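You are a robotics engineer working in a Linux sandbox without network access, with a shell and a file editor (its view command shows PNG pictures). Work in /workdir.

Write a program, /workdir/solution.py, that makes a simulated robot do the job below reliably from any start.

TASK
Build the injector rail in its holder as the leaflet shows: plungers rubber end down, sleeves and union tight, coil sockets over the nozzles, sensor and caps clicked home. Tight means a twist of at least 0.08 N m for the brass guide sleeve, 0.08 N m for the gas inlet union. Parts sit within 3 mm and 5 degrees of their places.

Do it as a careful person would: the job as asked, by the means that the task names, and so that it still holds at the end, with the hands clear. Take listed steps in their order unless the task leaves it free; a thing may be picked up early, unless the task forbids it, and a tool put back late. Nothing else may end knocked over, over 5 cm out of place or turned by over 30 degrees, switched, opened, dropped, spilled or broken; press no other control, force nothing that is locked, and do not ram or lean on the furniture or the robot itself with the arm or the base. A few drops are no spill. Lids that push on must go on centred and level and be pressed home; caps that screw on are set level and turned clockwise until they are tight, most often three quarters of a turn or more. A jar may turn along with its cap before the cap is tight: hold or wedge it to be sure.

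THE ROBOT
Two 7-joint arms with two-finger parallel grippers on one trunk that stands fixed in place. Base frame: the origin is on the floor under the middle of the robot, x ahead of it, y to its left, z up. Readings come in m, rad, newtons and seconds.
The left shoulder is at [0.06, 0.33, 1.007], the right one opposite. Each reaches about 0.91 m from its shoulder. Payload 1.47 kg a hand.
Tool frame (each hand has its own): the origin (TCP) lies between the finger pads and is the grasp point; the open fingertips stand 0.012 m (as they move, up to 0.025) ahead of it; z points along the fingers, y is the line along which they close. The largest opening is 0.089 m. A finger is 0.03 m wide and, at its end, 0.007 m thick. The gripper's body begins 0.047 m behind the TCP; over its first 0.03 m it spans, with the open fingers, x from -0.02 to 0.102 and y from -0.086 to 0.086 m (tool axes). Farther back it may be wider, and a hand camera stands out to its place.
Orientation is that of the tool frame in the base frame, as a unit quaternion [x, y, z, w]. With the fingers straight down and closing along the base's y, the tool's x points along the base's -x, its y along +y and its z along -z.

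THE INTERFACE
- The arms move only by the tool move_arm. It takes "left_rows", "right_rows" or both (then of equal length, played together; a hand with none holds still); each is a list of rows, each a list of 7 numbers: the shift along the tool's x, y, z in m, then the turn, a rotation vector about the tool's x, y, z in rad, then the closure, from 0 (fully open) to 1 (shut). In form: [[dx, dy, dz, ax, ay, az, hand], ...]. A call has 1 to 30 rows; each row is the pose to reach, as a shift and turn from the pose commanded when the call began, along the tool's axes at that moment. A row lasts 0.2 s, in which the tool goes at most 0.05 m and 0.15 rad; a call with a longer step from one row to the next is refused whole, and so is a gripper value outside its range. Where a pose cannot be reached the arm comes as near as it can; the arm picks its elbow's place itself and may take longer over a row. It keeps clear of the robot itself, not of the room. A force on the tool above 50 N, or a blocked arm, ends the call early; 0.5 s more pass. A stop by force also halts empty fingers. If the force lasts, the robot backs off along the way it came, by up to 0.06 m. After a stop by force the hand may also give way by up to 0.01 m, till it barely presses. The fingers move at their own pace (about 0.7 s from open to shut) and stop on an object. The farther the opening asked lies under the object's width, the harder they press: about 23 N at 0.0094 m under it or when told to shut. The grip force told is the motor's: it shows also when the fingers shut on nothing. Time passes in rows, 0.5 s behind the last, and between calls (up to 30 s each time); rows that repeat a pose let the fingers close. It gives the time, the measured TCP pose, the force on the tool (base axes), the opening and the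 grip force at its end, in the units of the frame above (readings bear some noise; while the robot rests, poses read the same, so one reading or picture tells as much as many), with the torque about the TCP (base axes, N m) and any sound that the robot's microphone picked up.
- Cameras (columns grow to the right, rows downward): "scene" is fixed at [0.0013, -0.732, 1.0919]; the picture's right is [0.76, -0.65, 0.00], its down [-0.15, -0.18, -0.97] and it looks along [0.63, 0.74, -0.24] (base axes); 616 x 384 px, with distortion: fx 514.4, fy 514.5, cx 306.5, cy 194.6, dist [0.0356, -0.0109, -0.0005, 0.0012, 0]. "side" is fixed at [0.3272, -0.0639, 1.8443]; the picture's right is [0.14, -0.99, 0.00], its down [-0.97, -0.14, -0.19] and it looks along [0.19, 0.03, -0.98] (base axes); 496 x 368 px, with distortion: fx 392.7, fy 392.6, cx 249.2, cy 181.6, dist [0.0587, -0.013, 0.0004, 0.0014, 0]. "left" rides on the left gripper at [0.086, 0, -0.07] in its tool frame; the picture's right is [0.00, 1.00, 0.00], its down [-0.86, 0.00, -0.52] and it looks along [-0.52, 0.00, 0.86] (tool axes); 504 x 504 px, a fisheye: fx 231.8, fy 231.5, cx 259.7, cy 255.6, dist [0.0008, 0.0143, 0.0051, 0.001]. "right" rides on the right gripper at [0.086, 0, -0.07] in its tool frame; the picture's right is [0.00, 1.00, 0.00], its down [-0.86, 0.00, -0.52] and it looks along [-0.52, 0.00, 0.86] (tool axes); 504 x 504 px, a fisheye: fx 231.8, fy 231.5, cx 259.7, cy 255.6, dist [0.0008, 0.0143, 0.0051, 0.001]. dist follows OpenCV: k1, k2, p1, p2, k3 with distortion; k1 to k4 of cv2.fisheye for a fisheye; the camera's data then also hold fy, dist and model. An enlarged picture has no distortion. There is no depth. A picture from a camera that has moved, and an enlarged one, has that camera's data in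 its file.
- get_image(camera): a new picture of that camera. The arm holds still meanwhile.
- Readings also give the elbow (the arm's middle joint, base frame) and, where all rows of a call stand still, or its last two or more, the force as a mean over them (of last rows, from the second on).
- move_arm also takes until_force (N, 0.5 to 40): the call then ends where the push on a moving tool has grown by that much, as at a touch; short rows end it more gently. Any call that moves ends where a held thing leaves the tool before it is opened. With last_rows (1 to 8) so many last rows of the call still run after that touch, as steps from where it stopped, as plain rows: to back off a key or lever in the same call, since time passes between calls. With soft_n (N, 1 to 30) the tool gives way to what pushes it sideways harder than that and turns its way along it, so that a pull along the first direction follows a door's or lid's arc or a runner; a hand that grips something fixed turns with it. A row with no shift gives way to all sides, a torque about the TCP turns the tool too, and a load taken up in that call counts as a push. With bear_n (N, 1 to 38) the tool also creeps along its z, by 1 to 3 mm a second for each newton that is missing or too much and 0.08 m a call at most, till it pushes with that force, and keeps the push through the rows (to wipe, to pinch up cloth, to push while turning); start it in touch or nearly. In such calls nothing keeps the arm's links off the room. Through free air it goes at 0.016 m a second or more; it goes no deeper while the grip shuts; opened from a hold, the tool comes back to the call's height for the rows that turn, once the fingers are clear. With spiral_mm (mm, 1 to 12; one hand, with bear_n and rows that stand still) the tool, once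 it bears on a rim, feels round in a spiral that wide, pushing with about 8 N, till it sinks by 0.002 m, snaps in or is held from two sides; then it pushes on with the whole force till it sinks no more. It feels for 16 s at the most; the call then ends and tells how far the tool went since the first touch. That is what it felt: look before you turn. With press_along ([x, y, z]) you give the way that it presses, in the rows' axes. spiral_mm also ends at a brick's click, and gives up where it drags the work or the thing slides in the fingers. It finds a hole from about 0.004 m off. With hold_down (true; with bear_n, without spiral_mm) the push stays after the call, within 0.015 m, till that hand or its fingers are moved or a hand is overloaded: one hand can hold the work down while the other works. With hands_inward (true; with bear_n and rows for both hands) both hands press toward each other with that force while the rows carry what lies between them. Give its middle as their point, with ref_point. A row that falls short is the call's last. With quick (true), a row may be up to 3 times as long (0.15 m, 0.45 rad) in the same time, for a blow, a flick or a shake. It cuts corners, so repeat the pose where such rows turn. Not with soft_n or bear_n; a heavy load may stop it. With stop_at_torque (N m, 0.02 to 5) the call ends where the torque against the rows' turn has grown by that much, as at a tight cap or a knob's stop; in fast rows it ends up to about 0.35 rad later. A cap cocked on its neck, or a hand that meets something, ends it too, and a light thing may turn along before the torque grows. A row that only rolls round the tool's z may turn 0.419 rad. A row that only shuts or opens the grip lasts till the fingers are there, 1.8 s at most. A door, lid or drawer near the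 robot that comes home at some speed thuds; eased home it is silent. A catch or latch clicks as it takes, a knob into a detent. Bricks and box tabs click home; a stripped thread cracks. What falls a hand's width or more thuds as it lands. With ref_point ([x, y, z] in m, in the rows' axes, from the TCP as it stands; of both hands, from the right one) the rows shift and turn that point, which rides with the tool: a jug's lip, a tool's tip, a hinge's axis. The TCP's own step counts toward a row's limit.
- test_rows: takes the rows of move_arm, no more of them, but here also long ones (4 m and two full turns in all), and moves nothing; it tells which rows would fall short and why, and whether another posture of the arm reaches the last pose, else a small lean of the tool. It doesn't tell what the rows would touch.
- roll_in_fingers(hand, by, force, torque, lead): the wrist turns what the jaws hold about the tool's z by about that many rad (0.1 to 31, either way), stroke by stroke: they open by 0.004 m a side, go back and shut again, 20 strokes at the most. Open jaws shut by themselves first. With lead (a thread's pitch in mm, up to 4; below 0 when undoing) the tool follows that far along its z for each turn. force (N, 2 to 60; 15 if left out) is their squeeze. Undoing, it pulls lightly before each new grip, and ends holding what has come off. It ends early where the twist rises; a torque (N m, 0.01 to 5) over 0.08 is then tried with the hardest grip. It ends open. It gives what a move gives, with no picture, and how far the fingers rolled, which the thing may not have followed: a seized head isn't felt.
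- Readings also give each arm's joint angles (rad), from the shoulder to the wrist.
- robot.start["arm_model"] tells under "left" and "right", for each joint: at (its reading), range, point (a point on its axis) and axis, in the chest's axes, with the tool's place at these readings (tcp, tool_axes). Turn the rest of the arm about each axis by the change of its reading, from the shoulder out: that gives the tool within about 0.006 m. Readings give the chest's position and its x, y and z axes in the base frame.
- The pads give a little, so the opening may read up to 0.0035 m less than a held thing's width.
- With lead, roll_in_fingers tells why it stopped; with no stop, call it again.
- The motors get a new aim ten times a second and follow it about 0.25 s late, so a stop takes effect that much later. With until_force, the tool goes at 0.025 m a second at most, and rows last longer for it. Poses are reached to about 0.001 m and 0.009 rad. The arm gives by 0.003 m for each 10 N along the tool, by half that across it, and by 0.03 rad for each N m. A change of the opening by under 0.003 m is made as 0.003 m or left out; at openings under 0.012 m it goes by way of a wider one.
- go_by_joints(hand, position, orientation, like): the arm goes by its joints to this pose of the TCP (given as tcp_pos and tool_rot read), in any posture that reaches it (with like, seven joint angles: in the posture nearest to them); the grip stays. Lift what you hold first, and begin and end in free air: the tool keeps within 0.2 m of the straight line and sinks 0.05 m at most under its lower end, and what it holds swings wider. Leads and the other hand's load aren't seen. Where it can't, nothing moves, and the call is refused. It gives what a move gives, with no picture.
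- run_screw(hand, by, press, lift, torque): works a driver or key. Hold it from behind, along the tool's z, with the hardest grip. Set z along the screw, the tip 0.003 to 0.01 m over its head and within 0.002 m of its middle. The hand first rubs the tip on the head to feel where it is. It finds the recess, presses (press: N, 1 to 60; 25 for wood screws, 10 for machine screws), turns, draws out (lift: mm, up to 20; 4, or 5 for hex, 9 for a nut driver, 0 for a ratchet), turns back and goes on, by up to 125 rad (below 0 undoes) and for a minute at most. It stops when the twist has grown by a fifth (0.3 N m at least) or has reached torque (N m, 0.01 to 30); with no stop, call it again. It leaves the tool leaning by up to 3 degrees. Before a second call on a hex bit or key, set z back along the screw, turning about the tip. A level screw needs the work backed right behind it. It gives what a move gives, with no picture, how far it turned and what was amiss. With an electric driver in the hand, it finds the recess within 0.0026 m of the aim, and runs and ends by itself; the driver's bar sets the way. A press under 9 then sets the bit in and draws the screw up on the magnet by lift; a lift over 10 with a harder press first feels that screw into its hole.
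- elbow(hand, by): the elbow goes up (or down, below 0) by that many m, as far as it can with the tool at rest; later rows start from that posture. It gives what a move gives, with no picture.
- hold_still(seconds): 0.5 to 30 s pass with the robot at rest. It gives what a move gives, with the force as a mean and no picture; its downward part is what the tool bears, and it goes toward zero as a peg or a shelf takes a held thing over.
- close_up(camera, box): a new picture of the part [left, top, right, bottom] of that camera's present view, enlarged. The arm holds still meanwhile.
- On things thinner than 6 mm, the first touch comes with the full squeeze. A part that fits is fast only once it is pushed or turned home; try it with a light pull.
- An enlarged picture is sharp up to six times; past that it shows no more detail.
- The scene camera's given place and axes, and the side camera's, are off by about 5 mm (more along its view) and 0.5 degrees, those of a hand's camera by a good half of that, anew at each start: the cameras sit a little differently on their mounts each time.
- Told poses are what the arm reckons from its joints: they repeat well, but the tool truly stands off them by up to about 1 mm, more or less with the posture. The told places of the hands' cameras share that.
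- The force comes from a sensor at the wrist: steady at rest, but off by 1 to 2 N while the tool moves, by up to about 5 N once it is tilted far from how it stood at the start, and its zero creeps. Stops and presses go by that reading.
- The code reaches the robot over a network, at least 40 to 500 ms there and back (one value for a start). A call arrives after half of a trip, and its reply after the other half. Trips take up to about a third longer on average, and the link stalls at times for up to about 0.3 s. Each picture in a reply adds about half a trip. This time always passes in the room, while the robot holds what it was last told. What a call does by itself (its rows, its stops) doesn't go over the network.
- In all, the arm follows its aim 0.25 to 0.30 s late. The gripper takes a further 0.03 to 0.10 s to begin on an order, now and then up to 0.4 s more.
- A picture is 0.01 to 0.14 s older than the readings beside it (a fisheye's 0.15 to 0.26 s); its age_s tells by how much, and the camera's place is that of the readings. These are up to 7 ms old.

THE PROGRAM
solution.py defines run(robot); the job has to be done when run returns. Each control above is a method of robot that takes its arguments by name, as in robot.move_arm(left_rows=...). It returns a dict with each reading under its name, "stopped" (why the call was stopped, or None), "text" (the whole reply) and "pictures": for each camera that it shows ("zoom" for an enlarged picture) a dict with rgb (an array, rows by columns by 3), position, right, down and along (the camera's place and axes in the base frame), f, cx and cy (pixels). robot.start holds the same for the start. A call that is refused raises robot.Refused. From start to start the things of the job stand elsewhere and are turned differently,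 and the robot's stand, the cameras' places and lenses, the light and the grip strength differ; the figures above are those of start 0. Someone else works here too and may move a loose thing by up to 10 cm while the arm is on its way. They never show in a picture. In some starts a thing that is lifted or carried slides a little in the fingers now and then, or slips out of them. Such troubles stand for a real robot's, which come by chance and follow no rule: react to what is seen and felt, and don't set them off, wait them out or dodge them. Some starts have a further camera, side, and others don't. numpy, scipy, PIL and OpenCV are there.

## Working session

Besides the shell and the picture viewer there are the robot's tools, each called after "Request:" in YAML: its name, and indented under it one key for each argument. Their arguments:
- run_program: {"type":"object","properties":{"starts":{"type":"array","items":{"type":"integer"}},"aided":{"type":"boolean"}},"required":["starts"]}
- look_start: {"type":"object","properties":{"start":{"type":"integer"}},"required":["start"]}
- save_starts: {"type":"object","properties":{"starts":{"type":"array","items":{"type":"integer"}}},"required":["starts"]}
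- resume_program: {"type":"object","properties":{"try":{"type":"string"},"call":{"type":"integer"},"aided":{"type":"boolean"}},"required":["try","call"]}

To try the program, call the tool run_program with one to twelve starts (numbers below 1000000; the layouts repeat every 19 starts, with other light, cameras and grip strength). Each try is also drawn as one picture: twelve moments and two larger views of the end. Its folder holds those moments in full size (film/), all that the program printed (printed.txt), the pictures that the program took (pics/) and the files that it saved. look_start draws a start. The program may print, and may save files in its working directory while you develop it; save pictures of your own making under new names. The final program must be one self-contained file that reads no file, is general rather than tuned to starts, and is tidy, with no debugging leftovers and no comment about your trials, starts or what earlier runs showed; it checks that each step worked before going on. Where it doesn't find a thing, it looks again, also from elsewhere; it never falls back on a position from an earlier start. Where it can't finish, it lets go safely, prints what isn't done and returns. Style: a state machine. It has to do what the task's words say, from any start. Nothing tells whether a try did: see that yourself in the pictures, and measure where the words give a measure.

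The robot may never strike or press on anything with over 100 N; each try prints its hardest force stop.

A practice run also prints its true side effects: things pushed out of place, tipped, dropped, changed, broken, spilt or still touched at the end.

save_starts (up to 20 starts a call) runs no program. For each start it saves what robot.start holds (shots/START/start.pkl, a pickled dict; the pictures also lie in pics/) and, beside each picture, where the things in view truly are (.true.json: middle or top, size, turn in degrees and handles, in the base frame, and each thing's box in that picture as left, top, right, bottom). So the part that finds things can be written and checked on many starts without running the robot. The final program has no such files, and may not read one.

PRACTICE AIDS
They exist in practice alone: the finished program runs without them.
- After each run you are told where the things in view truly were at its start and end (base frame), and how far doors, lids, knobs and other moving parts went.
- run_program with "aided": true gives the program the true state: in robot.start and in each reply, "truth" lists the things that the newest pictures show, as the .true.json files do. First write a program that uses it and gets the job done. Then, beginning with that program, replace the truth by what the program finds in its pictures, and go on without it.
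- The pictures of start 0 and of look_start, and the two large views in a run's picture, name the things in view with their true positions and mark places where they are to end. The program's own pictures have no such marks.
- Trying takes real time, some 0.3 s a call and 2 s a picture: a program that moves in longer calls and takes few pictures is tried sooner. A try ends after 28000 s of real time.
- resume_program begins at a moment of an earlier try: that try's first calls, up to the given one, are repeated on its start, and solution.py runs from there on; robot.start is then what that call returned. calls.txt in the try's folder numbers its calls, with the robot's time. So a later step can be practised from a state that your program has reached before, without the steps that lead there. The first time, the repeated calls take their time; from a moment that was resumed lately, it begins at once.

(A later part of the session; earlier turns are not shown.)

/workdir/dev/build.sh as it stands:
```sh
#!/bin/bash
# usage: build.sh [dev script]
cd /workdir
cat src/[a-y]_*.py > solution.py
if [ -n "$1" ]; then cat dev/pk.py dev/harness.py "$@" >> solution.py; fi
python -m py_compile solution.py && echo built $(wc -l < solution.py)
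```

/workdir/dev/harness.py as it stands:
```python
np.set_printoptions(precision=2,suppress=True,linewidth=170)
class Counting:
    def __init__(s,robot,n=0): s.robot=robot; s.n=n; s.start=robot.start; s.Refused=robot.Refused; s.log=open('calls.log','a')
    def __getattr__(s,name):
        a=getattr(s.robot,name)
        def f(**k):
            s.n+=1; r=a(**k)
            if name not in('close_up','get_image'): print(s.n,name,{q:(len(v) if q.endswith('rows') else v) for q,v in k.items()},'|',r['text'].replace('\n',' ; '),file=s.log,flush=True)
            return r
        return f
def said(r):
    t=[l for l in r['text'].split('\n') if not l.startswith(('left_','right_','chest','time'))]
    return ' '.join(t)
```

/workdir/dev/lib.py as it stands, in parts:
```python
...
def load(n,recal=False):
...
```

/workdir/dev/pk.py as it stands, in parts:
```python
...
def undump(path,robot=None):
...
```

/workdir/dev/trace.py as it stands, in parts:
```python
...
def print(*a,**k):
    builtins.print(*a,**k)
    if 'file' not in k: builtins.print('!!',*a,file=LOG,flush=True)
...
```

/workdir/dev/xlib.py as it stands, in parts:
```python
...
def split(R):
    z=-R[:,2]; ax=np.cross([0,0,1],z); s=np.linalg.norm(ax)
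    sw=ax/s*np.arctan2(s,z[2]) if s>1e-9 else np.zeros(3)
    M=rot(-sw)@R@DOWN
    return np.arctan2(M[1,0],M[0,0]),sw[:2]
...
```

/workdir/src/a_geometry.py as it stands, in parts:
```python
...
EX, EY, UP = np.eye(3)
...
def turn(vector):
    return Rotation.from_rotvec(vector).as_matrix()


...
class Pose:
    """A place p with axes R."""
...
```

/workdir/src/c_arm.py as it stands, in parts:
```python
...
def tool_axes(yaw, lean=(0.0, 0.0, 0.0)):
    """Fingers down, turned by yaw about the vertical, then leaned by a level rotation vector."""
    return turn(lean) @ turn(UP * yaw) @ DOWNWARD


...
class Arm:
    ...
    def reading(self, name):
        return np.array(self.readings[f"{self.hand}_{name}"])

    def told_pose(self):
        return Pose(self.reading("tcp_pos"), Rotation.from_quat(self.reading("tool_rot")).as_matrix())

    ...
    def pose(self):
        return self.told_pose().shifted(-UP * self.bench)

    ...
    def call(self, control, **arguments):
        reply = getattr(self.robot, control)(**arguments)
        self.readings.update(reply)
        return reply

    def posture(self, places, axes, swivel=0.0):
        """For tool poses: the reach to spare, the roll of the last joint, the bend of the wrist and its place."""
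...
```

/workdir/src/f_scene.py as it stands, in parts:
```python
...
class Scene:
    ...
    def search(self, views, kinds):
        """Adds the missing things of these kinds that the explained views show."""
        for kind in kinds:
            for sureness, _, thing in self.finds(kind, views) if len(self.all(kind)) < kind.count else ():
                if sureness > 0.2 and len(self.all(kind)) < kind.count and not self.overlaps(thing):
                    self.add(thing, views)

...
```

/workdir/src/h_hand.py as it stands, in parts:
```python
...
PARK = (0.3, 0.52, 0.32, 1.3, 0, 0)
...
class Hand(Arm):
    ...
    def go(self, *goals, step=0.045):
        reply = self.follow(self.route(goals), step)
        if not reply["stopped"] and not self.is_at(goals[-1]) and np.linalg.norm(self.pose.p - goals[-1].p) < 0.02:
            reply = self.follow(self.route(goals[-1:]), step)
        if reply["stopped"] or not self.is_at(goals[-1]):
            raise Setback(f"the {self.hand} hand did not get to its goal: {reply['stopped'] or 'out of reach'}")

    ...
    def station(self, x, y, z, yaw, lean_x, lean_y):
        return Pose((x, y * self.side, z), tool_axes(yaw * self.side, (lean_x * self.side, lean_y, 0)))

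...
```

```bash
cd /workdir; awk '$1>=305 && $1<=365' runs/021_start0/calls.log | sed -E 's/left_[a-z_ ]+: [^;]*;//g; s/chest[^;]*;//g' | cut -c1-620 | head -60
```

```text
306 move_arm {'right_rows': 1} | time: 915.2 ;          right_tcp_pos: [0.7641, -0.1718, 0.7684] ; right_tool_rot: [0.996, -0.006, 0.09, 0.002] ; right_wrist_force: [-1.2, 0.5, 0.4] ; right_mean force: [-1.21, 0.38, 0.41] ; right_wrist_torque: [-0.02, -0.19, 0.01] ; right_width: 0.0129 ; right_finger_force: 22.8 ; right_joint angles: [2.855, -1.292, -2.086, 1.079, -1.185, 1.141, 0.698] ; right_elbow: [0.3499, -0.3679, 1.063] ; right joints allow a turn about the tool's z of: [2.443, -3.665] ;  chest axes: [[1.0, 0.0, 0.0], [0.0, 1.0, 0.0], [0.0, 0.0, 1.0]]
307 move_arm {'right_rows': 5} | time: 917.1 ;          right_tcp_pos: [0.7642, -0.1723, 0.8038] ; right_tool_rot: [0.996, -0.006, 0.09, 0.002] ; right_wrist_force: [-1.2, 0.5, -0.6] ; right_mean force: [-1.28, 0.39, -0.47] ; right_wrist_torque: [-0.06, -0.19, -0.01] ; right_width: 0.0129 ; right_finger_force: 23.0 ; right_joint angles: [2.848, -1.243, -2.056, 1.077, -1.157, 1.194, 0.686] ; right_elbow: [0.3459, -0.3678, 1.0781] ; right joints allow a turn about the tool's z of: [2.443, -3.665] ;  chest axes: [[1.0, 0.0, 0.0], [0.0, 1.0, 0.0], [0.0, 0.0, 1.0]]
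308 move_arm {'right_rows': 14} | time: 920.8 ;          right_tcp_pos: [0.4873, -0.0528, 0.7953] ; right_tool_rot: [0.857, -0.508, 0.073, 0.047] ; right_wrist_force: [-1.0, 0.2, -0.3] ; right_mean force: [-0.65, 0.4, -0.8] ; right_wrist_torque: [-0.02, -0.14, 0.04] ; right_width: 0.0129 ; right_finger_force: 22.9 ; right_joint angles: [2.791, -0.796, -2.004, 1.974, -1.028, 1.112, 2.372] ; right_elbow: [0.288, -0.3619, 1.196] ; right joints allow a turn about the tool's z of: [0.873, -5.411] ;  chest axes: [[1.0, 0.0, 0.0], [0.0, 1.0, 0.0], [0.0, 0.0, 1.0]]
310 move_arm {'right_rows': 12, 'until_force': 4} | time: 924.8 ;          right_tcp_pos: [0.4866, -0.0496, 0.7692] ; right_tool_rot: [0.85, -0.505, 0.13, 0.075] ; right_wrist_force: [-0.6, 0.9, 1.5] ; right_mean force: [-0.84, 0.37, 1.47] ; right_wrist_torque: [-0.02, -0.16, 0.03] ; right_width: 0.0129 ; right_finger_force: 22.8 ; right_joint angles: [2.932, -0.817, -2.103, 1.95, -1.131, 1.159, 2.484] ; right_elbow: [0.2959, -0.334, 1.1881] ; right joints allow a turn about the tool's z of: [0.524, -5.585] ;  chest axes: [[1.0, 0.0, 0.0], [0.0, 1.0, 0.0], [0.0, 0.0, 1.0]]
311 move_arm {'right_rows': 1} | time: 926.0 ;          right_tcp_pos: [0.4863, -0.0499, 0.7689] ; right_tool_rot: [0.85, -0.505, 0.13, 0.076] ; right_wrist_force: [-0.9, 0.4, 0.1] ; right_mean force: [-0.9, 0.52, 0.46] ; right_wrist_torque: [-0.06, -0.12, 0.04] ; right_width: 0.0267 ; right_finger_force: 0.1 ; right_joint angles: [2.932, -0.817, -2.103, 1.95, -1.131, 1.157, 2.484] ; right_elbow: [0.2959, -0.334, 1.1881] ; right joints allow a turn about the tool's z of: [0.524, -5.585] ;  chest axes: [[1.0, 0.0, 0.0], [0.0, 1.0, 0.0], [0.0, 0.0, 1.0]]
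312 move_arm {'right_rows': 5} | time: 927.9 ;          right_tcp_pos: [0.4864, -0.0501, 0.8033] ; right_tool_rot: [0.85, -0.505, 0.13, 0.075] ; right_wrist_force: [-1.1, 0.2, 0.2] ; right_mean force: [-1.22, 0.15, 0.26] ; right_wrist_torque: [-0.03, -0.15, 0.04] ; right_width: 0.0267 ; right_finger_force: 0.0 ; right_joint angles: [2.889, -0.759, -2.037, 1.95, -1.068, 1.201, 2.442] ; right_elbow: [0.2839, -0.339, 1.2029] ; right joints allow a turn about the tool's z of: [0.698, -5.585] ;  chest axes: [[1.0, 0.0, 0.0], [0.0, 1.0, 0.0], [0.0, 0.0, 1.0]]
314 move_arm {'right_rows': 24} | time: 934.3 ;         right_tcp_pos: [0.4901, -0.0581, 0.8325] ; right_tool_rot: [0.74, 0.587, 0.059, -0.323] ; right_wrist_force: [-0.9, 0.2, -0.4] ; right_wrist_torque: [0.01, -0.11, -0.03] ; right_width: 0.0267 ; right_finger_force: 0.0 ; right_joint angles: [2.279, -1.55, -1.592, 1.958, -0.974, 1.187, -0.37] ; right_elbow: [0.2901, -0.518, 1.0121] ; right joints allow a turn about the tool's z of: [4.363, -2.793] ;  chest axes: [[1.0, 0.0, 0.0], [0.0, 1.0, 0.0], [0.0, 0.0, 1.0]]
315 move_arm {'right_rows': 10} | time: 937.2 ;          right_tcp_pos: [0.4909, -0.0592, 0.8033] ; right_tool_rot: [0.451, 0.766, 0.23, -0.397] ; right_wrist_force: [-0.9, 0.3, -0.4] ; right_mean force: [-0.85, 0.54, -0.45] ; right_wrist_torque: [0.01, -0.09, -0.05] ; right_width: 0.0267 ; right_finger_force: 0.0 ; right_joint angles: [2.241, -1.717, -1.667, 1.883, -0.829, 1.159, -1.311] ; right_elbow: [0.2801, -0.5238, 0.959] ; right joints allow a turn about the tool's z of: [5.411, -1.745] ;  chest axes: [[1.0, 0.0, 0.0], [0.0, 1.0, 0.0], [0.0, 0.0, 1.0]]
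317 move_arm {'right_rows': 10, 'until_force': 6} | time: 940.5 ;          right_tcp_pos: [0.4912, -0.0591, 0.7682] ; right_tool_rot: [0.448, 0.764, 0.235, -0.4] ; right_wrist_force: [-0.6, 0.6, 0.0] ; right_mean force: [-0.97, 0.53, 0.01] ; right_wrist_torque: [-0.05, -0.08, 0.01] ; right_width: 0.0267 ; right_finger_force: 0.0 ; right_joint angles: [2.251, -1.705, -1.756, 1.864, -0.798, 1.093, -1.396] ; right_elbow: [0.2819, -0.522, 0.958] ; right joints allow a turn about the tool's z of: [5.411, -1.745] ;  chest axes: [[1.0, 0.0, 0.0], [0.0, 1.0, 0.0], [0.0, 0.0, 1.0]]
319 move_arm {'right_rows': 1} | time: 942.3 ;          right_tcp_pos: [0.4912, -0.0591, 0.7684] ; right_tool_rot: [0.448, 0.764, 0.234, -0.4] ; right_wrist_force: [-0.7, 0.5, 0.0] ; right_mean force: [-0.83, 0.54, 0.17] ; right_wrist_torque: [-0.05, -0.08, 0.02] ; right_width: 0.0132 ; right_finger_force: 22.6 ; right_joint angles: [2.251, -1.703, -1.756, 1.864, -0.798, 1.093, -1.396] ; right_elbow: [0.2819, -0.522, 0.958] ; right joints allow a turn about the tool's z of: [5.411, -1.745] ;  chest axes: [[1.0, 0.0, 0.0], [0.0, 1.0, 0.0], [0.0, 0.0, 1.0]]
320 move_arm {'right_rows': 5} | time: 944.1 ;          right_tcp_pos: [0.4914, -0.0592, 0.8037] ; right_tool_rot: [0.448, 0.764, 0.234, -0.4] ; right_wrist_force: [-1.3, 0.6, -0.8] ; right_mean force: [-1.39, 0.45, -0.69] ; right_wrist_torque: [-0.03, -0.13, -0.07] ; right_width: 0.0132 ; right_finger_force: 22.9 ; right_joint angles: [2.243, -1.663, -1.7, 1.888, -0.763, 1.117, -1.356] ; right_elbow: [0.2821, -0.5262, 0.9731] ; right joints allow a turn about the tool's z of: [5.411, -1.745] ;  chest axes: [[1.0, 0.0, 0.0], [0.0, 1.0, 0.0], [0.0, 0.0, 1.0]]
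321 move_arm {'right_rows': 20} | time: 948.3 ;         right_tcp_pos: [0.4703, -0.0236, 0.8681] ; right_tool_rot: [0.48, 0.812, -0.165, 0.288] ; right_wrist_force: [-0.9, 0.3, -0.4] ; right_wrist_torque: [-0.04, -0.08, 0.05] ; right_width: 0.0129 ; right_finger_force: 22.4 ; right_joint angles: [3.06, -1.225, -1.595, 1.745, -1.548, 2.094, -0.501] ; right_elbow: [0.3401, -0.3, 1.105] ; right hand out of reach, approached as far as the arm can: row 16 (row 16: joint 1 at its end (1 is at the shoulder); short by 0.002 m and 0.07 rad) ; right joints allow a turn about the tool's z of: [3.491, -2.443] ;  chest axes: 
322 move_arm {'right_rows': 5, 'until_force': 8} | time: 950.1 ;          right_tcp_pos: [0.4701, -0.0236, 0.8793] ; right_tool_rot: [0.481, 0.813, -0.165, 0.285] ; right_wrist_force: [-1.1, 0.0, -0.4] ; right_mean force: [-1.18, 0.06, -0.42] ; right_wrist_torque: [-0.01, -0.12, 0.08] ; right_width: 0.0129 ; right_finger_force: 22.6 ; right_joint angles: [3.056, -1.211, -1.58, 1.738, -1.532, 2.103, -0.511] ; right_elbow: [0.3382, -0.3009, 1.11] ; right joints allow a turn about the tool's z of: [3.491, -2.443] ;  chest axes: [[1.0, 0.0, 0.0], [0.0, 1.0, 0.0], [0.0, 0.0, 1.0]]
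323 move_arm {'right_rows': 5} | time: 952.0 ;          right_tcp_pos: [0.4892, -0.0406, 0.8035] ; right_tool_rot: [0.475, 0.804, -0.184, 0.307] ; right_wrist_force: [-1.0, 0.1, 0.2] ; right_mean force: [-0.88, 0.29, -0.24] ; right_wrist_torque: [0.02, -0.06, 0.07] ; right_width: 0.0129 ; right_finger_force: 23.1 ; right_joint angles: [3.063, -1.312, -1.71, 1.749, -1.662, 2.053, -0.494] ; right_elbow: [0.3479, -0.301, 1.0749] ; right joints allow a turn about the tool's z of: [3.665, -2.443] ;  chest axes: [[1.0, 0.0, 0.0], [0.0, 1.0, 0.0], [0.0, 0.0, 1.0]]
325 move_arm {'right_rows': 12, 'until_force': 4} | time: 955.5 ;         right_tcp_pos: [0.4893, -0.0404, 0.7805] ; right_tool_rot: [0.475, 0.804, -0.184, 0.307] ; right_wrist_force: [-1.0, -0.2, 0.6] ; right_wrist_torque: [0.03, -0.11, 0.09] ; right_width: 0.0129 ; right_finger_force: 22.4 ; right_joint angles: [3.067, -1.372, -1.721, 1.747, -1.714, 2.054, -0.483] ; right_elbow: [0.3521, -0.3, 1.0571] ; right joints allow a turn about the tool's z of: [3.665, -2.443] ;   stopped in row 11 (right hand): the force on the tool changed by as much as was asked; the commanded pose now lies on the row's line, as far a
326 move_arm {'right_rows': 1} | time: 956.8 ;          right_tcp_pos: [0.4893, -0.0405, 0.7805] ; right_tool_rot: [0.475, 0.804, -0.184, 0.307] ; right_wrist_force: [-1.1, -0.4, 0.2] ; right_mean force: [-1.11, -0.44, 0.29] ; right_wrist_torque: [0.05, -0.1, 0.1] ; right_width: 0.0267 ; right_finger_force: 0.0 ; right_joint angles: [3.067, -1.372, -1.721, 1.747, -1.714, 2.054, -0.483] ; right_elbow: [0.3521, -0.3, 1.0571] ; right joints allow a turn about the tool's z of: [3.665, -2.443] ;  chest axes: [[1.0, 0.0, 0.0], [0.0, 1.0, 0.0], [0.0, 0.0, 1.0]]
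327 move_arm {'right_rows': 5} | time: 958.7 ;          right_tcp_pos: [0.4894, -0.0399, 0.8156] ; right_tool_rot: [0.475, 0.804, -0.184, 0.307] ; right_wrist_force: [-0.6, 0.2, -0.1] ; right_mean force: [-1.0, 0.11, 0.05] ; right_wrist_torque: [-0.05, -0.06, 0.03] ; right_width: 0.0267 ; right_finger_force: 0.1 ; right_joint angles: [3.058, -1.337, -1.662, 1.745, -1.684, 2.103, -0.506] ; right_elbow: [0.3499, -0.302, 1.0699] ; right joints allow a turn about the tool's z of: [3.665, -2.443] ;  chest axes: [[1.0, 0.0, 0.0], [0.0, 1.0, 0.0], [0.0, 0.0, 1.0]]
329 move_arm {'right_rows': 10} | time: 962.2 ;          right_tcp_pos: [0.5, -0.0613, 0.821] ; right_tool_rot: [0.499, 0.866, -0.001, 0.0] ; right_wrist_force: [-1.0, 0.1, 0.0] ; right_mean force: [-1.0, 0.26, 0.17] ; right_wrist_torque: [-0.02, -0.15, 0.03] ; right_width: 0.0267 ; right_finger_force: 0.0 ; right_joint angles: [2.566, -1.611, -1.393, 1.925, -1.546, 1.754, -0.747] ; right_elbow: [0.3342, -0.4461, 1.005] ; right joints allow a turn about the tool's z of: [3.84, -2.269] ;  chest axes: [[1.0, 0.0, 0.0], [0.0, 1.0, 0.0], [0.0, 0.0, 1.0]]
331 move_arm {'right_rows': 10, 'until_force': 6} | time: 965.5 ;          right_tcp_pos: [0.4997, -0.0597, 0.7851] ; right_tool_rot: [0.503, 0.864, 0.002, 0.001] ; right_wrist_force: [-0.9, 0.1, 0.5] ; right_mean force: [-0.92, 0.15, 0.45] ; right_wrist_torque: [-0.03, -0.15, 0.02] ; right_width: 0.0267 ; right_finger_force: 0.1 ; right_joint angles: [2.553, -1.656, -1.457, 1.944, -1.613, 1.703, -0.738] ; right_elbow: [0.3319, -0.4491, 0.988] ; right joints allow a turn about the tool's z of: [3.84, -2.269] ;  chest axes: [[1.0, 0.0, 0.0], [0.0, 1.0, 0.0], [0.0, 0.0, 1.0]]
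333 move_arm {'right_rows': 1} | time: 967.3 ;          right_tcp_pos: [0.4998, -0.0597, 0.7851] ; right_tool_rot: [0.503, 0.864, 0.002, 0.001] ; right_wrist_force: [-1.0, 0.1, 0.5] ; right_mean force: [-1.01, 0.13, 0.53] ; right_wrist_torque: [-0.02, -0.17, 0.02] ; right_width: 0.0129 ; right_finger_force: 22.4 ; right_joint angles: [2.553, -1.656, -1.457, 1.944, -1.613, 1.703, -0.738] ; right_elbow: [0.3319, -0.4491, 0.988] ; right joints allow a turn about the tool's z of: [3.84, -2.269] ;  chest axes: [[1.0, 0.0, 0.0], [0.0, 1.0, 0.0], [0.0, 0.0, 1.0]]
334 move_arm {'right_rows': 5} | time: 969.1 ;          right_tcp_pos: [0.5002, -0.0596, 0.8195] ; right_tool_rot: [0.503, 0.864, 0.001, 0.001] ; right_wrist_force: [-1.4, 0.3, -0.8] ; right_mean force: [-1.36, 0.18, -0.72] ; right_wrist_torque: [-0.05, -0.22, 0.01] ; right_width: 0.0129 ; right_finger_force: 23.6 ; right_joint angles: [2.564, -1.604, -1.401, 1.93, -1.546, 1.738, -0.737] ; right_elbow: [0.3339, -0.447, 1.0059] ; right joints allow a turn about the tool's z of: [3.84, -2.269] ;  chest axes: [[1.0, 0.0, 0.0], [0.0, 1.0, 0.0], [0.0, 0.0, 1.0]]
335 move_arm {'right_rows': 9} | time: 971.9 ;          right_tcp_pos: [0.6842, -0.0571, 0.8413] ; right_tool_rot: [0.492, 0.871, 0.002, 0.0] ; right_wrist_force: [-0.8, 0.2, -0.2] ; right_mean force: [-0.89, 0.34, -0.17] ; right_wrist_torque: [-0.04, -0.13, 0.02] ; right_width: 0.0129 ; right_finger_force: 23.0 ; right_joint angles: [2.99, -1.508, -1.414, 1.016, -1.6, 1.733, -1.246] ; right_elbow: [0.3559, -0.323, 1.033] ; right joints allow a turn about the tool's z of: [4.189, -1.745] ;  chest axes: [[1.0, 0.0, 0.0], [0.0, 1.0, 0.0], [0.0, 0.0, 1.0]]
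337 move_arm {'right_rows': 4} | time: 974.3 ;          right_tcp_pos: [0.6833, -0.0558, 0.8317] ; right_tool_rot: [0.492, 0.87, -0.008, 0.014] ; right_wrist_force: [-1.4, 0.1, -0.3] ; right_mean force: [-1.3, 0.15, -0.41] ; right_wrist_torque: [-0.01, -0.21, 0.02] ; right_width: 0.0129 ; right_finger_force: 23.1 ; right_joint angles: [2.993, -1.511, -1.438, 1.033, -1.618, 1.726, -1.23] ; right_elbow: [0.357, -0.322, 1.0311] ; right joints allow a turn about the tool's z of: [4.189, -1.745] ;  chest axes: [[1.0, 0.0, 0.0], [0.0, 1.0, 0.0], [0.0, 0.0, 1.0]]
339 move_arm {'right_rows': 13, 'until_force': 8} | time: 978.6 ;          right_tcp_pos: [0.6836, -0.0567, 0.886] ; right_tool_rot: [0.492, 0.87, -0.008, 0.014] ; right_wrist_force: [-1.3, 0.4, -0.5] ; right_mean force: [-1.36, 0.33, -0.42] ; right_wrist_torque: [-0.07, -0.2, 0.01] ; right_width: 0.0129 ; right_finger_force: 22.7 ; right_joint angles: [3.033, -1.422, -1.414, 0.951, -1.571, 1.794, -1.26] ; right_elbow: [0.3519, -0.31, 1.0579] ; right joints allow a turn about the tool's z of: [4.189, -1.745] ;  chest axes: [[1.0, 0.0, 0.0], [0.0, 1.0, 0.0], [0.0, 0.0, 1.0]]
340 move_arm {'right_rows': 7} | time: 980.9 ;          right_tcp_pos: [0.5589, -0.0583, 0.8112] ; right_tool_rot: [0.492, 0.87, -0.007, 0.017] ; right_wrist_force: [-1.4, 0.3, -0.3] ; right_mean force: [-1.19, 0.44, -0.91] ; right_wrist_torque: [-0.06, -0.22, 0.03] ; right_width: 0.0129 ; right_finger_force: 23.3 ; right_joint angles: [2.669, -1.59, -1.426, 1.712, -1.599, 1.738, -0.88] ; right_elbow: [0.3441, -0.4181, 1.009] ; right joints allow a turn about the tool's z of: [4.014, -2.094] ;  chest axes: [[1.0, 0.0, 0.0], [0.0, 1.0, 0.0], [0.0, 0.0, 1.0]]
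342 move_arm {'right_rows': 12, 'until_force': 4} | time: 984.8 ;          right_tcp_pos: [0.5597, -0.0582, 0.7854] ; right_tool_rot: [0.492, 0.87, -0.009, 0.021] ; right_wrist_force: [-1.2, -0.1, 0.7] ; right_mean force: [-1.91, -0.56, 3.18] ; right_wrist_torque: [0.02, -0.2, 0.03] ; right_width: 0.0129 ; right_finger_force: 23.0 ; right_joint angles: [2.663, -1.609, -1.473, 1.723, -1.632, 1.696, -0.876] ; right_elbow: [0.344, -0.4188, 1.0009] ; right joints allow a turn about the tool's z of: [4.014, -2.094] ;   stopped in row 12 (right hand): the force on the tool changed by as much as was asked; the commanded
343 move_arm {'right_rows': 1} | time: 986.0 ;          right_tcp_pos: [0.5597, -0.0582, 0.7854] ; right_tool_rot: [0.492, 0.87, -0.009, 0.021] ; right_wrist_force: [-1.1, 0.0, 0.3] ; right_mean force: [-1.24, 0.02, 0.37] ; right_wrist_torque: [-0.01, -0.18, 0.03] ; right_width: 0.0267 ; right_finger_force: 0.0 ; right_joint angles: [2.663, -1.609, -1.473, 1.723, -1.632, 1.696, -0.876] ; right_elbow: [0.344, -0.4188, 1.0009] ; right joints allow a turn about the tool's z of: [4.014, -2.094] ;  chest axes: [[1.0, 0.0, 0.0], [0.0, 1.0, 0.0], [0.0, 0.0, 1.0]]
344 move_arm {'right_rows': 5} | time: 987.8 ;          right_tcp_pos: [0.559, -0.0583, 0.8203] ; right_tool_rot: [0.492, 0.87, -0.009, 0.021] ; right_wrist_force: [-1.3, 0.3, 0.0] ; right_mean force: [-1.33, 0.16, 0.27] ; right_wrist_torque: [-0.05, -0.21, 0.01] ; right_width: 0.0267 ; right_finger_force: 0.1 ; right_joint angles: [2.67, -1.557, -1.428, 1.71, -1.574, 1.735, -0.876] ; right_elbow: [0.3441, -0.417, 1.019] ; right joints allow a turn about the tool's z of: [3.84, -2.094] ;  chest axes: [[1.0, 0.0, 0.0], [0.0, 1.0, 0.0], [0.0, 0.0, 1.0]]
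346 move_arm {'right_rows': 3} | time: 989.8 ;          right_tcp_pos: [0.5616, -0.0604, 0.8205] ; right_tool_rot: [0.501, 0.866, 0.0, 0.0] ; right_wrist_force: [-1.0, -0.1, 0.2] ; right_mean force: [-1.02, -0.09, 0.18] ; right_wrist_torque: [0.01, -0.16, 0.01] ; right_width: 0.0267 ; right_finger_force: 0.0 ; right_joint angles: [2.656, -1.573, -1.417, 1.696, -1.553, 1.723, -0.881] ; right_elbow: [0.3429, -0.421, 1.0139] ; right joints allow a turn about the tool's z of: [3.84, -2.094] ;  chest axes: [[1.0, 0.0, 0.0], [0.0, 1.0, 0.0], [0.0, 0.0, 1.0]]
348 move_arm {'right_rows': 10, 'until_force': 6} | time: 993.2 ;          right_tcp_pos: [0.5608, -0.0605, 0.7838] ; right_tool_rot: [0.501, 0.866, 0.0, 0.0] ; right_wrist_force: [-0.8, 0.3, 0.1] ; right_mean force: [-0.77, 0.36, 0.06] ; right_wrist_torque: [-0.05, -0.12, 0.02] ; right_width: 0.0267 ; right_finger_force: 0.1 ; right_joint angles: [2.644, -1.623, -1.47, 1.716, -1.609, 1.679, -0.88] ; right_elbow: [0.3422, -0.4238, 0.997] ; right joints allow a turn about the tool's z of: [4.014, -2.094] ;  chest axes: [[1.0, 0.0, 0.0], [0.0, 1.0, 0.0], [0.0, 0.0, 1.0]]
350 move_arm {'right_rows': 1} | time: 994.9 ;          right_tcp_pos: [0.5608, -0.0605, 0.7838] ; right_tool_rot: [0.498, 0.867, 0.0, 0.0] ; right_wrist_force: [-1.1, 0.4, 0.0] ; right_mean force: [-0.91, 0.42, 0.06] ; right_wrist_torque: [-0.05, -0.15, 0.02] ; right_width: 0.0129 ; right_finger_force: 23.1 ; right_joint angles: [2.644, -1.623, -1.47, 1.714, -1.607, 1.679, -0.885] ; right_elbow: [0.3422, -0.4238, 0.997] ; right joints allow a turn about the tool's z of: [4.014, -2.094] ;  chest axes: [[1.0, 0.0, 0.0], [0.0, 1.0, 0.0], [0.0, 0.0, 1.0]]
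351 move_arm {'right_rows': 5} | time: 996.8 ;          right_tcp_pos: [0.5609, -0.0608, 0.8189] ; right_tool_rot: [0.498, 0.867, 0.0, 0.0] ; right_wrist_force: [-1.0, 0.0, -0.6] ; right_mean force: [-1.02, -0.02, -0.54] ; right_wrist_torque: [0.0, -0.16, 0.01] ; right_width: 0.0129 ; right_finger_force: 23.0 ; right_joint angles: [2.655, -1.587, -1.41, 1.7, -1.566, 1.731, -0.885] ; right_elbow: [0.343, -0.4211, 1.0109] ; right joints allow a turn about the tool's z of: [3.84, -2.094] ;  chest axes: [[1.0, 0.0, 0.0], [0.0, 1.0, 0.0], [0.0, 0.0, 1.0]]
352 move_arm {'right_rows': 9} | time: 999.6 ;          right_tcp_pos: [0.6845, -0.0582, 0.8439] ; right_tool_rot: [0.707, 0.708, 0.0, 0.001] ; right_wrist_force: [-0.7, 0.2, -0.3] ; right_mean force: [-0.71, 0.2, -0.27] ; right_wrist_torque: [-0.04, -0.12, 0.02] ; right_width: 0.0129 ; right_finger_force: 22.5 ; right_joint angles: [2.991, -1.487, -1.442, 1.007, -1.573, 1.726, -0.71] ; right_elbow: [0.356, -0.322, 1.038] ; right joints allow a turn about the tool's z of: [3.665, -2.269] ;  chest axes: [[1.0, 0.0, 0.0], [0.0, 1.0, 0.0], [0.0, 0.0, 1.0]]
354 move_arm {'right_rows': 11, 'until_force': 8} | time: 1003.5 ;          right_tcp_pos: [0.6842, -0.0583, 0.8848] ; right_tool_rot: [0.707, 0.708, 0.0, 0.001] ; right_wrist_force: [-1.0, 0.1, -0.4] ; right_mean force: [-0.96, 0.12, -0.33] ; right_wrist_torque: [-0.02, -0.16, 0.02] ; right_width: 0.0129 ; right_finger_force: 22.8 ; right_joint angles: [3.023, -1.421, -1.422, 0.948, -1.538, 1.778, -0.73] ; right_elbow: [0.353, -0.3131, 1.0581] ; right joints allow a turn about the tool's z of: [3.665, -2.269] ;  chest axes: [[1.0, 0.0, 0.0], [0.0, 1.0, 0.0], [0.0, 0.0, 1.0]]
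355 move_arm {'right_rows': 7} | time: 1005.8 ;          right_tcp_pos: [0.5598, -0.0594, 0.8085] ; right_tool_rot: [0.707, 0.707, 0.002, -0.003] ; right_wrist_force: [-0.8, 0.1, -0.3] ; right_mean force: [-0.74, 0.36, -0.86] ; right_wrist_torque: [-0.03, -0.14, 0.02] ; right_width: 0.0129 ; right_finger_force: 23.1 ; right_joint angles: [2.649, -1.602, -1.426, 1.71, -1.578, 1.712, -0.356] ; right_elbow: [0.3431, -0.423, 1.0059] ; right joints allow a turn about the tool's z of: [3.316, -2.618] ;  chest axes: [[1.0, 0.0, 0.0], [0.0, 1.0, 0.0], [0.0, 0.0, 1.0]]
357 move_arm {'right_rows': 12, 'until_force': 4} | time: 1009.6 ;         right_tcp_pos: [0.5597, -0.0591, 0.7838] ; right_tool_rot: [0.707, 0.707, -0.003, 0.001] ; right_wrist_force: [-1.2, 0.2, 0.5] ; right_wrist_torque: [-0.03, -0.21, 0.02] ; right_width: 0.0129 ; right_finger_force: 23.1 ; right_joint angles: [2.651, -1.618, -1.473, 1.712, -1.604, 1.681, -0.354] ; right_elbow: [0.3429, -0.4221, 0.998] ; right joints allow a turn about the tool's z of: [3.491, -2.618] ;   stopped in row 11 (right hand): the force on the tool changed by as much as was asked; the commanded pose now lies on the row's line, as fa
358 move_arm {'right_rows': 1} | time: 1010.8 ;          right_tcp_pos: [0.5596, -0.0591, 0.7837] ; right_tool_rot: [0.707, 0.707, -0.003, 0.001] ; right_wrist_force: [-1.1, 0.1, -0.1] ; right_mean force: [-1.17, 0.23, 0.0] ; right_wrist_torque: [-0.03, -0.18, 0.02] ; right_width: 0.0267 ; right_finger_force: 0.0 ; right_joint angles: [2.651, -1.618, -1.473, 1.71, -1.604, 1.681, -0.354] ; right_elbow: [0.3429, -0.4221, 0.998] ; right joints allow a turn about the tool's z of: [3.491, -2.618] ;  chest axes: [[1.0, 0.0, 0.0], [0.0, 1.0, 0.0], [0.0, 0.0, 1.0]]
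359 move_arm {'right_rows': 5} | time: 1012.6 ;          right_tcp_pos: [0.5599, -0.0594, 0.8184] ; right_tool_rot: [0.707, 0.707, -0.003, 0.001] ; right_wrist_force: [-0.9, 0.3, -0.1] ; right_mean force: [-0.93, 0.24, 0.23] ; right_wrist_torque: [-0.06, -0.15, 0.01] ; right_width: 0.0267 ; right_finger_force: 0.0 ; right_joint angles: [2.658, -1.566, -1.429, 1.698, -1.548, 1.717, -0.354] ; right_elbow: [0.3439, -0.4199, 1.016] ; right joints allow a turn about the tool's z of: [3.316, -2.618] ;  chest axes: [[1.0, 0.0, 0.0], [0.0, 1.0, 0.0], [0.0, 0.0, 1.0]]
361 move_arm {'right_rows': 3} | time: 1014.8 ;          right_tcp_pos: [0.5595, -0.0594, 0.8207] ; right_tool_rot: [0.707, 0.707, 0.002, 0.001] ; right_wrist_force: [-0.6, -0.1, 0.1] ; right_mean force: [-0.77, -0.01, 0.03] ; right_wrist_torque: [0.01, -0.1, 0.01] ; right_width: 0.0267 ; right_finger_force: 0.0 ; right_joint angles: [2.651, -1.564, -1.426, 1.707, -1.548, 1.712, -0.353] ; right_elbow: [0.3429, -0.4222, 1.016] ; right joints allow a turn about the tool's z of: [3.316, -2.618] ;  chest axes: [[1.0, 0.0, 0.0], [0.0, 1.0, 0.0], [0.0, 0.0, 1.0]]
363 move_arm {'right_rows': 10, 'until_force': 6} | time: 1018.1 ;          right_tcp_pos: [0.5603, -0.0592, 0.7842] ; right_tool_rot: [0.707, 0.707, -0.002, 0.001] ; right_wrist_force: [-1.0, 0.5, 0.5] ; right_mean force: [-0.83, 0.48, 0.44] ; right_wrist_torque: [-0.09, -0.16, 0.02] ; right_width: 0.0267 ; right_finger_force: 0.1 ; right_joint angles: [2.651, -1.614, -1.475, 1.709, -1.6, 1.677, -0.356] ; right_elbow: [0.3429, -0.4219, 0.9991] ; right joints allow a turn about the tool's z of: [3.491, -2.618] ;  chest axes: [[1.0, 0.0, 0.0], [0.0, 1.0, 0.0], [0.0, 0.0, 1.0]]
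365 move_arm {'right_rows': 1} | time: 1020.0 ;          right_tcp_pos: [0.5604, -0.0592, 0.7844] ; right_tool_rot: [0.707, 0.707, -0.002, 0.001] ; right_wrist_force: [-0.7, 0.4, 0.6] ; right_mean force: [-0.81, 0.41, 0.49] ; right_wrist_torque: [-0.07, -0.15, 0.02] ; right_width: 0.0129 ; right_finger_force: 22.9 ; right_joint angles: [2.651, -1.614, -1.475, 1.709, -1.6, 1.677, -0.356] ; right_elbow: [0.3429, -0.4219, 0.9991] ; right joints allow a turn about the tool's z of: [3.491, -2.618] ;  chest axes: [[1.0, 0.0, 0.0], [0.0, 1.0, 0.0], [0.0, 0.0, 1.0]]
```

```bash
cd /workdir; python - <<'E'
import pickle,re,numpy as np
np.set_printoptions(precision=3,suppress=True,linewidth=170)
st=pickle.load(open('shots/0/start.pkl','rb'))
for h in ('left','right'):
    m=st['arm_model'][h]; print(h,{k:np.array(v) for k,v in m.items()})
prev={}
for l in open('runs/021_start0/calls.log'):
    n=int(l.split()[0])
    for h in ('left','right'):
        q=re.search(h+r'_joint angles: (\[.*?\])',l); p=re.search(h+r'_tcp_pos: (\[.*?\])',l); e=re.search(h+r'_elbow: (\[.*?\])',l)
        if q:
            q=np.array(eval(q.group(1)))
            if h not in prev or np.abs(q-prev[h])[:6].max()>0.55:
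                print(n,h[0],np.round(eval(p.group(1)),2),np.round(q,2),np.round(eval(e.group(1)),2)); prev[h]=q
E
```

```text
left {'at': array([ 0.683, -0.293, -0.252,  2.064, -0.073,  1.364, -2.684]), 'range': array([[-3.054,  3.054],
       [-2.025,  2.059],
       [-3.054,  3.054],
       [-0.052,  3.159],
       [-3.054,  3.054],
       [-1.658,  3.107],
       [-3.054,  3.054]]), 'point': array([[ 0.06 ,  0.33 ,  0.   ],
       [ 0.06 ,  0.33 ,  0.   ],
       [-0.006,  0.383,  0.281],
       [ 0.04 ,  0.363,  0.295],
       [ 0.358,  0.213,  0.3  ],
       [ 0.358,  0.213,  0.3  ],
       [ 0.426,  0.18 ,  0.203]]), 'axis': array([[ 0.   ,  0.   , -1.   ],
       [ 0.631,  0.776,  0.   ],
       [ 0.224, -0.182, -0.957],
       [ 0.426,  0.902, -0.072],
       [-0.878,  0.431,  0.207],
       [ 0.441,  0.898, -0.   ],
       [ 0.001, -0.   ,  1.   ]]), 'slides': array([False, False, False, False, False, False, False]), 'tcp': array([0.426, 0.18 , 0.053]), 'tool_axes': array([[-1.   , -0.001,  0.001],
       [-0.001,  1.   ,  0.   ],
       [-0.001,  0.   , -1.   ]])}
right {'at': array([ 1.048, -0.425, -0.382,  2.088, -0.155,  1.452, -2.424]), 'range': array([[-3.054,  3.054],
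       [-2.025,  2.059],
       [-3.054,  3.054],
       [-0.052,  3.159],
       [-3.054,  3.054],
       [-1.658,  3.107],
       [-3.054,  3.054]]), 'point': array([[ 0.06 , -0.33 ,  0.   ],
       [ 0.06 , -0.33 ,  0.   ],
       [-0.   , -0.435,  0.267],
       [ 0.039, -0.406,  0.287],
       [ 0.31 , -0.186,  0.323],
       [ 0.31 , -0.186,  0.323],
       [ 0.367, -0.136,  0.226]]), 'axis': array([[ 0.   ,  0.   ,  1.   ],
       [-0.867,  0.499,  0.   ],
       [-0.206, -0.357,  0.911],
       [-0.635,  0.757,  0.153],
       [ 0.749,  0.652, -0.118],
       [-0.657,  0.754,  0.   ],
       [ 0.   ,  0.   , -1.   ]]), 'slides': array([False, False, False, False, False, False, False]), 'tcp': array([ 0.367, -0.136,  0.076]), 'tool_axes': array([[-1.   ,  0.001,  0.   ],
       [ 0.001,  1.   ,  0.   ],
       [ 0.   ,  0.   , -1.   ]])}
1 l [0.3  0.52 1.06] [ 0.09 -0.72 -0.53  2.29 -0.34  1.5  -2.14] [-0.1   0.37  1.26]
1 r [ 0.37 -0.14  1.08] [ 1.05 -0.42 -0.38  2.09 -0.16  1.45 -2.42] [ 0.04 -0.41  1.29]
2 r [ 0.3  -0.52  1.06] [ 0.37 -0.86 -0.68  2.27 -0.49  1.6  -1.97] [-0.11 -0.43  1.23]
5 l [0.55 0.06 1.02] [ 0.56  0.29 -0.07  1.53  0.02  1.33 -2.55] [0.17 0.26 1.27]
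13 l [0.45 0.42 1.02] [ 0.15 -0.27 -0.34  2.15 -0.09  1.26 -2.49] [0.03 0.35 1.3 ]
23 l [0.42 0.14 1.02] [ 0.17 -0.25  0.29  2.14  0.07  1.24  0.68] [0.03 0.32 1.3 ]
29 l [0.3  0.52 1.06] [-0.2  -0.64 -0.34  2.3  -0.2   1.45 -2.3 ] [-0.08  0.32  1.27]
30 r [ 0.4  -0.12  1.02] [ 0.92 -0.28 -0.32  2.16 -0.1   1.24 -2.01] [ 0.05 -0.37  1.3 ]
32 r [ 0.55 -0.06  1.02] [ 0.87  0.31 -0.44  1.53  0.13  1.34 -2.62] [ 0.16 -0.24  1.27]
40 r [ 0.45 -0.42  1.02] [ 0.5  -0.34 -0.64  2.15 -0.21  1.26 -2.38] [ 0.03 -0.38  1.3 ]
48 r [ 0.5  -0.22  0.98] [ 0.24 -0.09 -0.14  2.14  0.38  1.08  1.38] [ 0.09 -0.33  1.3 ]
56 r [ 0.3  -0.52  1.06] [ 0.06 -0.72 -0.51  2.3  -0.33  1.49 -2.15] [-0.1  -0.37  1.26]
57 l [ 0.56 -0.14  0.82] [ 0.6   0.95  0.29  1.08 -0.26  1.15 -2.1 ] [0.27 0.17 1.14]
64 l [0.68 0.05 0.82] [ 0.68  0.97 -0.47  1.08  0.42  1.18  1.8 ] [0.28 0.18 1.13]
75 l [0.65 0.23 0.82] [ 0.6   0.66 -0.53  1.63  0.39  0.96  1.5 ] [0.25 0.23 1.21]
92 l [0.75 0.29 0.83] [ 0.3   0.99 -0.46  1.    0.4   1.22  1.46] [0.32 0.27 1.13]
120 l [0.58 0.32 0.82] [ 0.53  0.42 -0.55  2.01  0.3   0.8   1.38] [0.21 0.27 1.26]
126 l [ 0.69 -0.01  0.85] [ 0.63  1.12 -0.36  0.7   0.33  1.35  1.93] [0.3  0.18 1.09]
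138 l [0.37 0.43 1.02] [ 0.47 -0.68 -0.59  2.37 -0.36  1.37 -1.18] [-0.06  0.42  1.26]
140 r [ 0.79 -0.15  0.8 ] [ 0.77  1.16 -0.62  1.65  0.26 -0.55  0.49] [ 0.29 -0.15  1.08]
146 r [ 0.52 -0.02  0.81] [ 0.6   0.89 -0.18  1.18  0.36  1.58  0.35] [ 0.28 -0.19  1.15]
152 r [ 0.5  -0.02  0.83] [ 0.86  0.41 -0.27  1.92  0.15  0.83  0.51] [ 0.18 -0.22  1.25]
158 r [ 0.68 -0.01  0.87] [ 0.58  1.   -0.26  0.84  0.22  1.33  0.39] [ 0.3  -0.19  1.12]
168 r [ 0.72 -0.24  0.8 ] [ 1.09  1.1  -1.12  1.92 -0.74 -0.18  1.85] [ 0.23 -0.11  1.12]
174 r [ 0.52 -0.03  0.81] [0.28 0.87 0.14 1.29 0.39 1.52 0.68] [ 0.3  -0.25  1.16]
180 r [ 0.3  -0.52  1.06] [-0.08 -0.66 -0.42  2.29 -0.25  1.47 -2.24] [-0.08 -0.34  1.27]
181 l [ 0.5  -0.02  0.83] [ 1.01  0.49 -0.38  1.82  0.24  0.87 -1.32] [0.17 0.19 1.24]
187 l [0.69 0.11 0.87] [ 0.56  0.79 -0.36  1.21  0.28  1.18 -1.74] [0.28 0.22 1.18]
196 l [ 0.52 -0.23  0.81] [ 0.89  0.92  0.19  1.28 -0.95  0.86 -1.5 ] [0.22 0.12 1.14]
203 l [ 0.55 -0.06  0.8 ] [-0.3   1.2   0.97  1.51  0.2   0.93 -1.88] [0.34 0.37 1.09]
209 l [ 0.54 -0.08  0.83] [ 0.35  0.76  0.5   1.44 -0.39  1.05 -1.17] [0.27 0.23 1.19]
225 l [0.3  0.52 1.06] [-0.27 -0.63 -0.29  2.31 -0.17  1.44 -2.33] [-0.07  0.31  1.27]
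226 r [ 0.65 -0.35  0.8 ] [ 0.09  0.62 -0.16  1.68  0.12  0.85 -0.47] [ 0.27 -0.32  1.22]
238 r [ 0.52 -0.01  0.81] [0.55 0.96 0.02 1.05 0.09 1.64 0.19] [ 0.29 -0.19  1.13]
244 r [0.49 0.   0.81] [ 1.33  1.11 -0.54  1.24 -0.43  1.58  2.26] [ 0.15 -0.06  1.1 ]
250 r [ 0.34 -0.4   1.01] [ 1.07 -1.13 -0.7   2.52 -0.88  1.71 -0.47] [-0.03 -0.56  1.17]
252 l [ 0.5  -0.02  0.83] [ 0.3   0.5   0.43  1.82 -0.26  0.87 -0.99] [0.23 0.26 1.24]
258 l [0.68 0.03 0.87] [ 0.28  0.96  0.35  0.92 -0.3   1.3  -1.33] [0.31 0.24 1.14]
268 l [0.65 0.43 0.88] [-0.19  0.81 -0.14  1.09  0.38  1.57  0.56] [0.3  0.38 1.17]
275 l [ 0.51 -0.02  0.79] [ 1.28  1.04 -0.4   1.32 -0.62  1.46  2.3 ] [0.16 0.07 1.11]
281 l [ 0.52 -0.    0.82] [ 0.72  0.5  -0.1   1.83  0.06  0.82  1.63] [0.2  0.21 1.24]
300 l [0.32 0.5  1.05] [ 0.14 -0.7  -0.52  2.31 -0.33  1.47 -1.96] [-0.09  0.38  1.26]
302 r [ 0.76 -0.17  0.8 ] [ 2.85 -1.24 -2.06  1.08 -1.15  1.2   0.69] [ 0.35 -0.37  1.08]
308 r [ 0.49 -0.05  0.8 ] [ 2.79 -0.8  -2.    1.97 -1.03  1.11  2.37] [ 0.29 -0.36  1.2 ]
314 r [ 0.49 -0.06  0.83] [ 2.28 -1.55 -1.59  1.96 -0.97  1.19 -0.37] [ 0.29 -0.52  1.01]
321 r [ 0.47 -0.02  0.87] [ 3.06 -1.23 -1.6   1.74 -1.55  2.09 -0.5 ] [ 0.34 -0.3   1.1 ]
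335 r [ 0.68 -0.06  0.84] [ 2.99 -1.51 -1.41  1.02 -1.6   1.73 -1.25] [ 0.36 -0.32  1.03]
340 r [ 0.56 -0.06  0.81] [ 2.67 -1.59 -1.43  1.71 -1.6   1.74 -0.88] [ 0.34 -0.42  1.01]
352 r [ 0.68 -0.06  0.84] [ 2.99 -1.49 -1.44  1.01 -1.57  1.73 -0.71] [ 0.36 -0.32  1.04]
355 r [ 0.56 -0.06  0.81] [ 2.65 -1.6  -1.43  1.71 -1.58  1.71 -0.36] [ 0.34 -0.42  1.01]
367 r [ 0.68 -0.06  0.84] [ 2.98 -1.49 -1.44  1.02 -1.57  1.72 -0.22] [ 0.36 -0.33  1.04]
370 r [ 0.56 -0.06  0.81] [ 2.66 -1.58 -1.44  1.7  -1.57  1.71  0.13] [ 0.34 -0.42  1.01]
382 r [ 0.68 -0.06  0.84] [ 2.99 -1.47 -1.48  1.   -1.53  1.7   0.07] [ 0.36 -0.32  1.04]
385 r [ 0.56 -0.06  0.81] [ 2.65 -1.57 -1.44  1.7  -1.55  1.7   0.42] [ 0.34 -0.42  1.01]
397 r [ 0.68 -0.06  0.84] [ 2.98 -1.46 -1.49  1.02 -1.52  1.69  0.62] [ 0.35 -0.32  1.04]
400 r [ 0.56 -0.06  0.81] [ 2.63 -1.55 -1.47  1.73 -1.55  1.66  0.98] [ 0.34 -0.43  1.02]
412 r [ 0.68 -0.06  0.84] [ 2.98 -1.46 -1.49  1.02 -1.52  1.69  1.16] [ 0.36 -0.32  1.04]
417 r [ 0.56 -0.06  0.81] [ 2.64 -1.54 -1.48  1.74 -1.56  1.66  1.53] [ 0.34 -0.43  1.02]
429 r [ 0.69 -0.07  0.85] [ 2.96 -1.44 -1.49  1.01 -1.5   1.71  1.75] [ 0.35 -0.33  1.05]
432 r [ 0.56 -0.06  0.81] [ 2.64 -1.52 -1.49  1.71 -1.51  1.64  2.12] [ 0.34 -0.42  1.03]
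444 r [ 0.69 -0.07  0.85] [ 2.96 -1.44 -1.5   1.02 -1.5   1.7   2.12] [ 0.36 -0.33  1.05]
```

View /workdir/runs/021_start0/0338_workfail_95.jpg

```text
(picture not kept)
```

```bash
cd /workdir; cat > dev/x8.py <<'E'
def run(robot):
    job=undump('/workdir/runs/021_start0/ck328.pkl',Counting(robot,328)); job.hands[0].readings.update(robot.start)
    h=job.hands[1]
    def st(n,r=None): print(n,'t %.1f'%h.readings['time'],h.pose.p.round(4),h.reading('joint angles'),h.reading('elbow'),said(r)[-200:] if r else '')
    st('start')
    r=h.call('elbow',hand='right',by=0.3); st('elbow',r)
    h.go(Pose((0.45,-0.25,0.25),tool_axes(-0.8))); st('up')
    P=h.told_pose()
    try:
        r=h.call('go_by_joints',hand='right',position=list(P.p),orientation=list(Rotation.from_matrix(P.R).as_quat()),like=[0.2,0,0,2,0,1.4,-2]); st('joints',r)
    except robot.Refused as e: print('refused',e)
    for goal in [h.station(*PARK),Pose((0.55,0.1,0.1),tool_axes(0.5)),Pose((0.35,-0.3,0.1),tool_axes(-2)),Pose((0.5,0.0,0.1),tool_axes(2)@turn(EY*0.8)),Pose((0.4,-0.1,0.1),tool_axes(-1)@turn(EY*-0.6)),h.station(*PARK),Pose((0.55,0.1,0.1),tool_axes(0.5))]:
        try: h.go(goal)
        except Setback as e: print(e)
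        st('go'); print('   predicted',np.array(h.posture(goal.p,goal.R)[:3]))
        r=h.call('elbow',hand='right',by=0.3); st('  elbow',r)
E
dev/build.sh dev/x8.py
```

```text
built 1921
```

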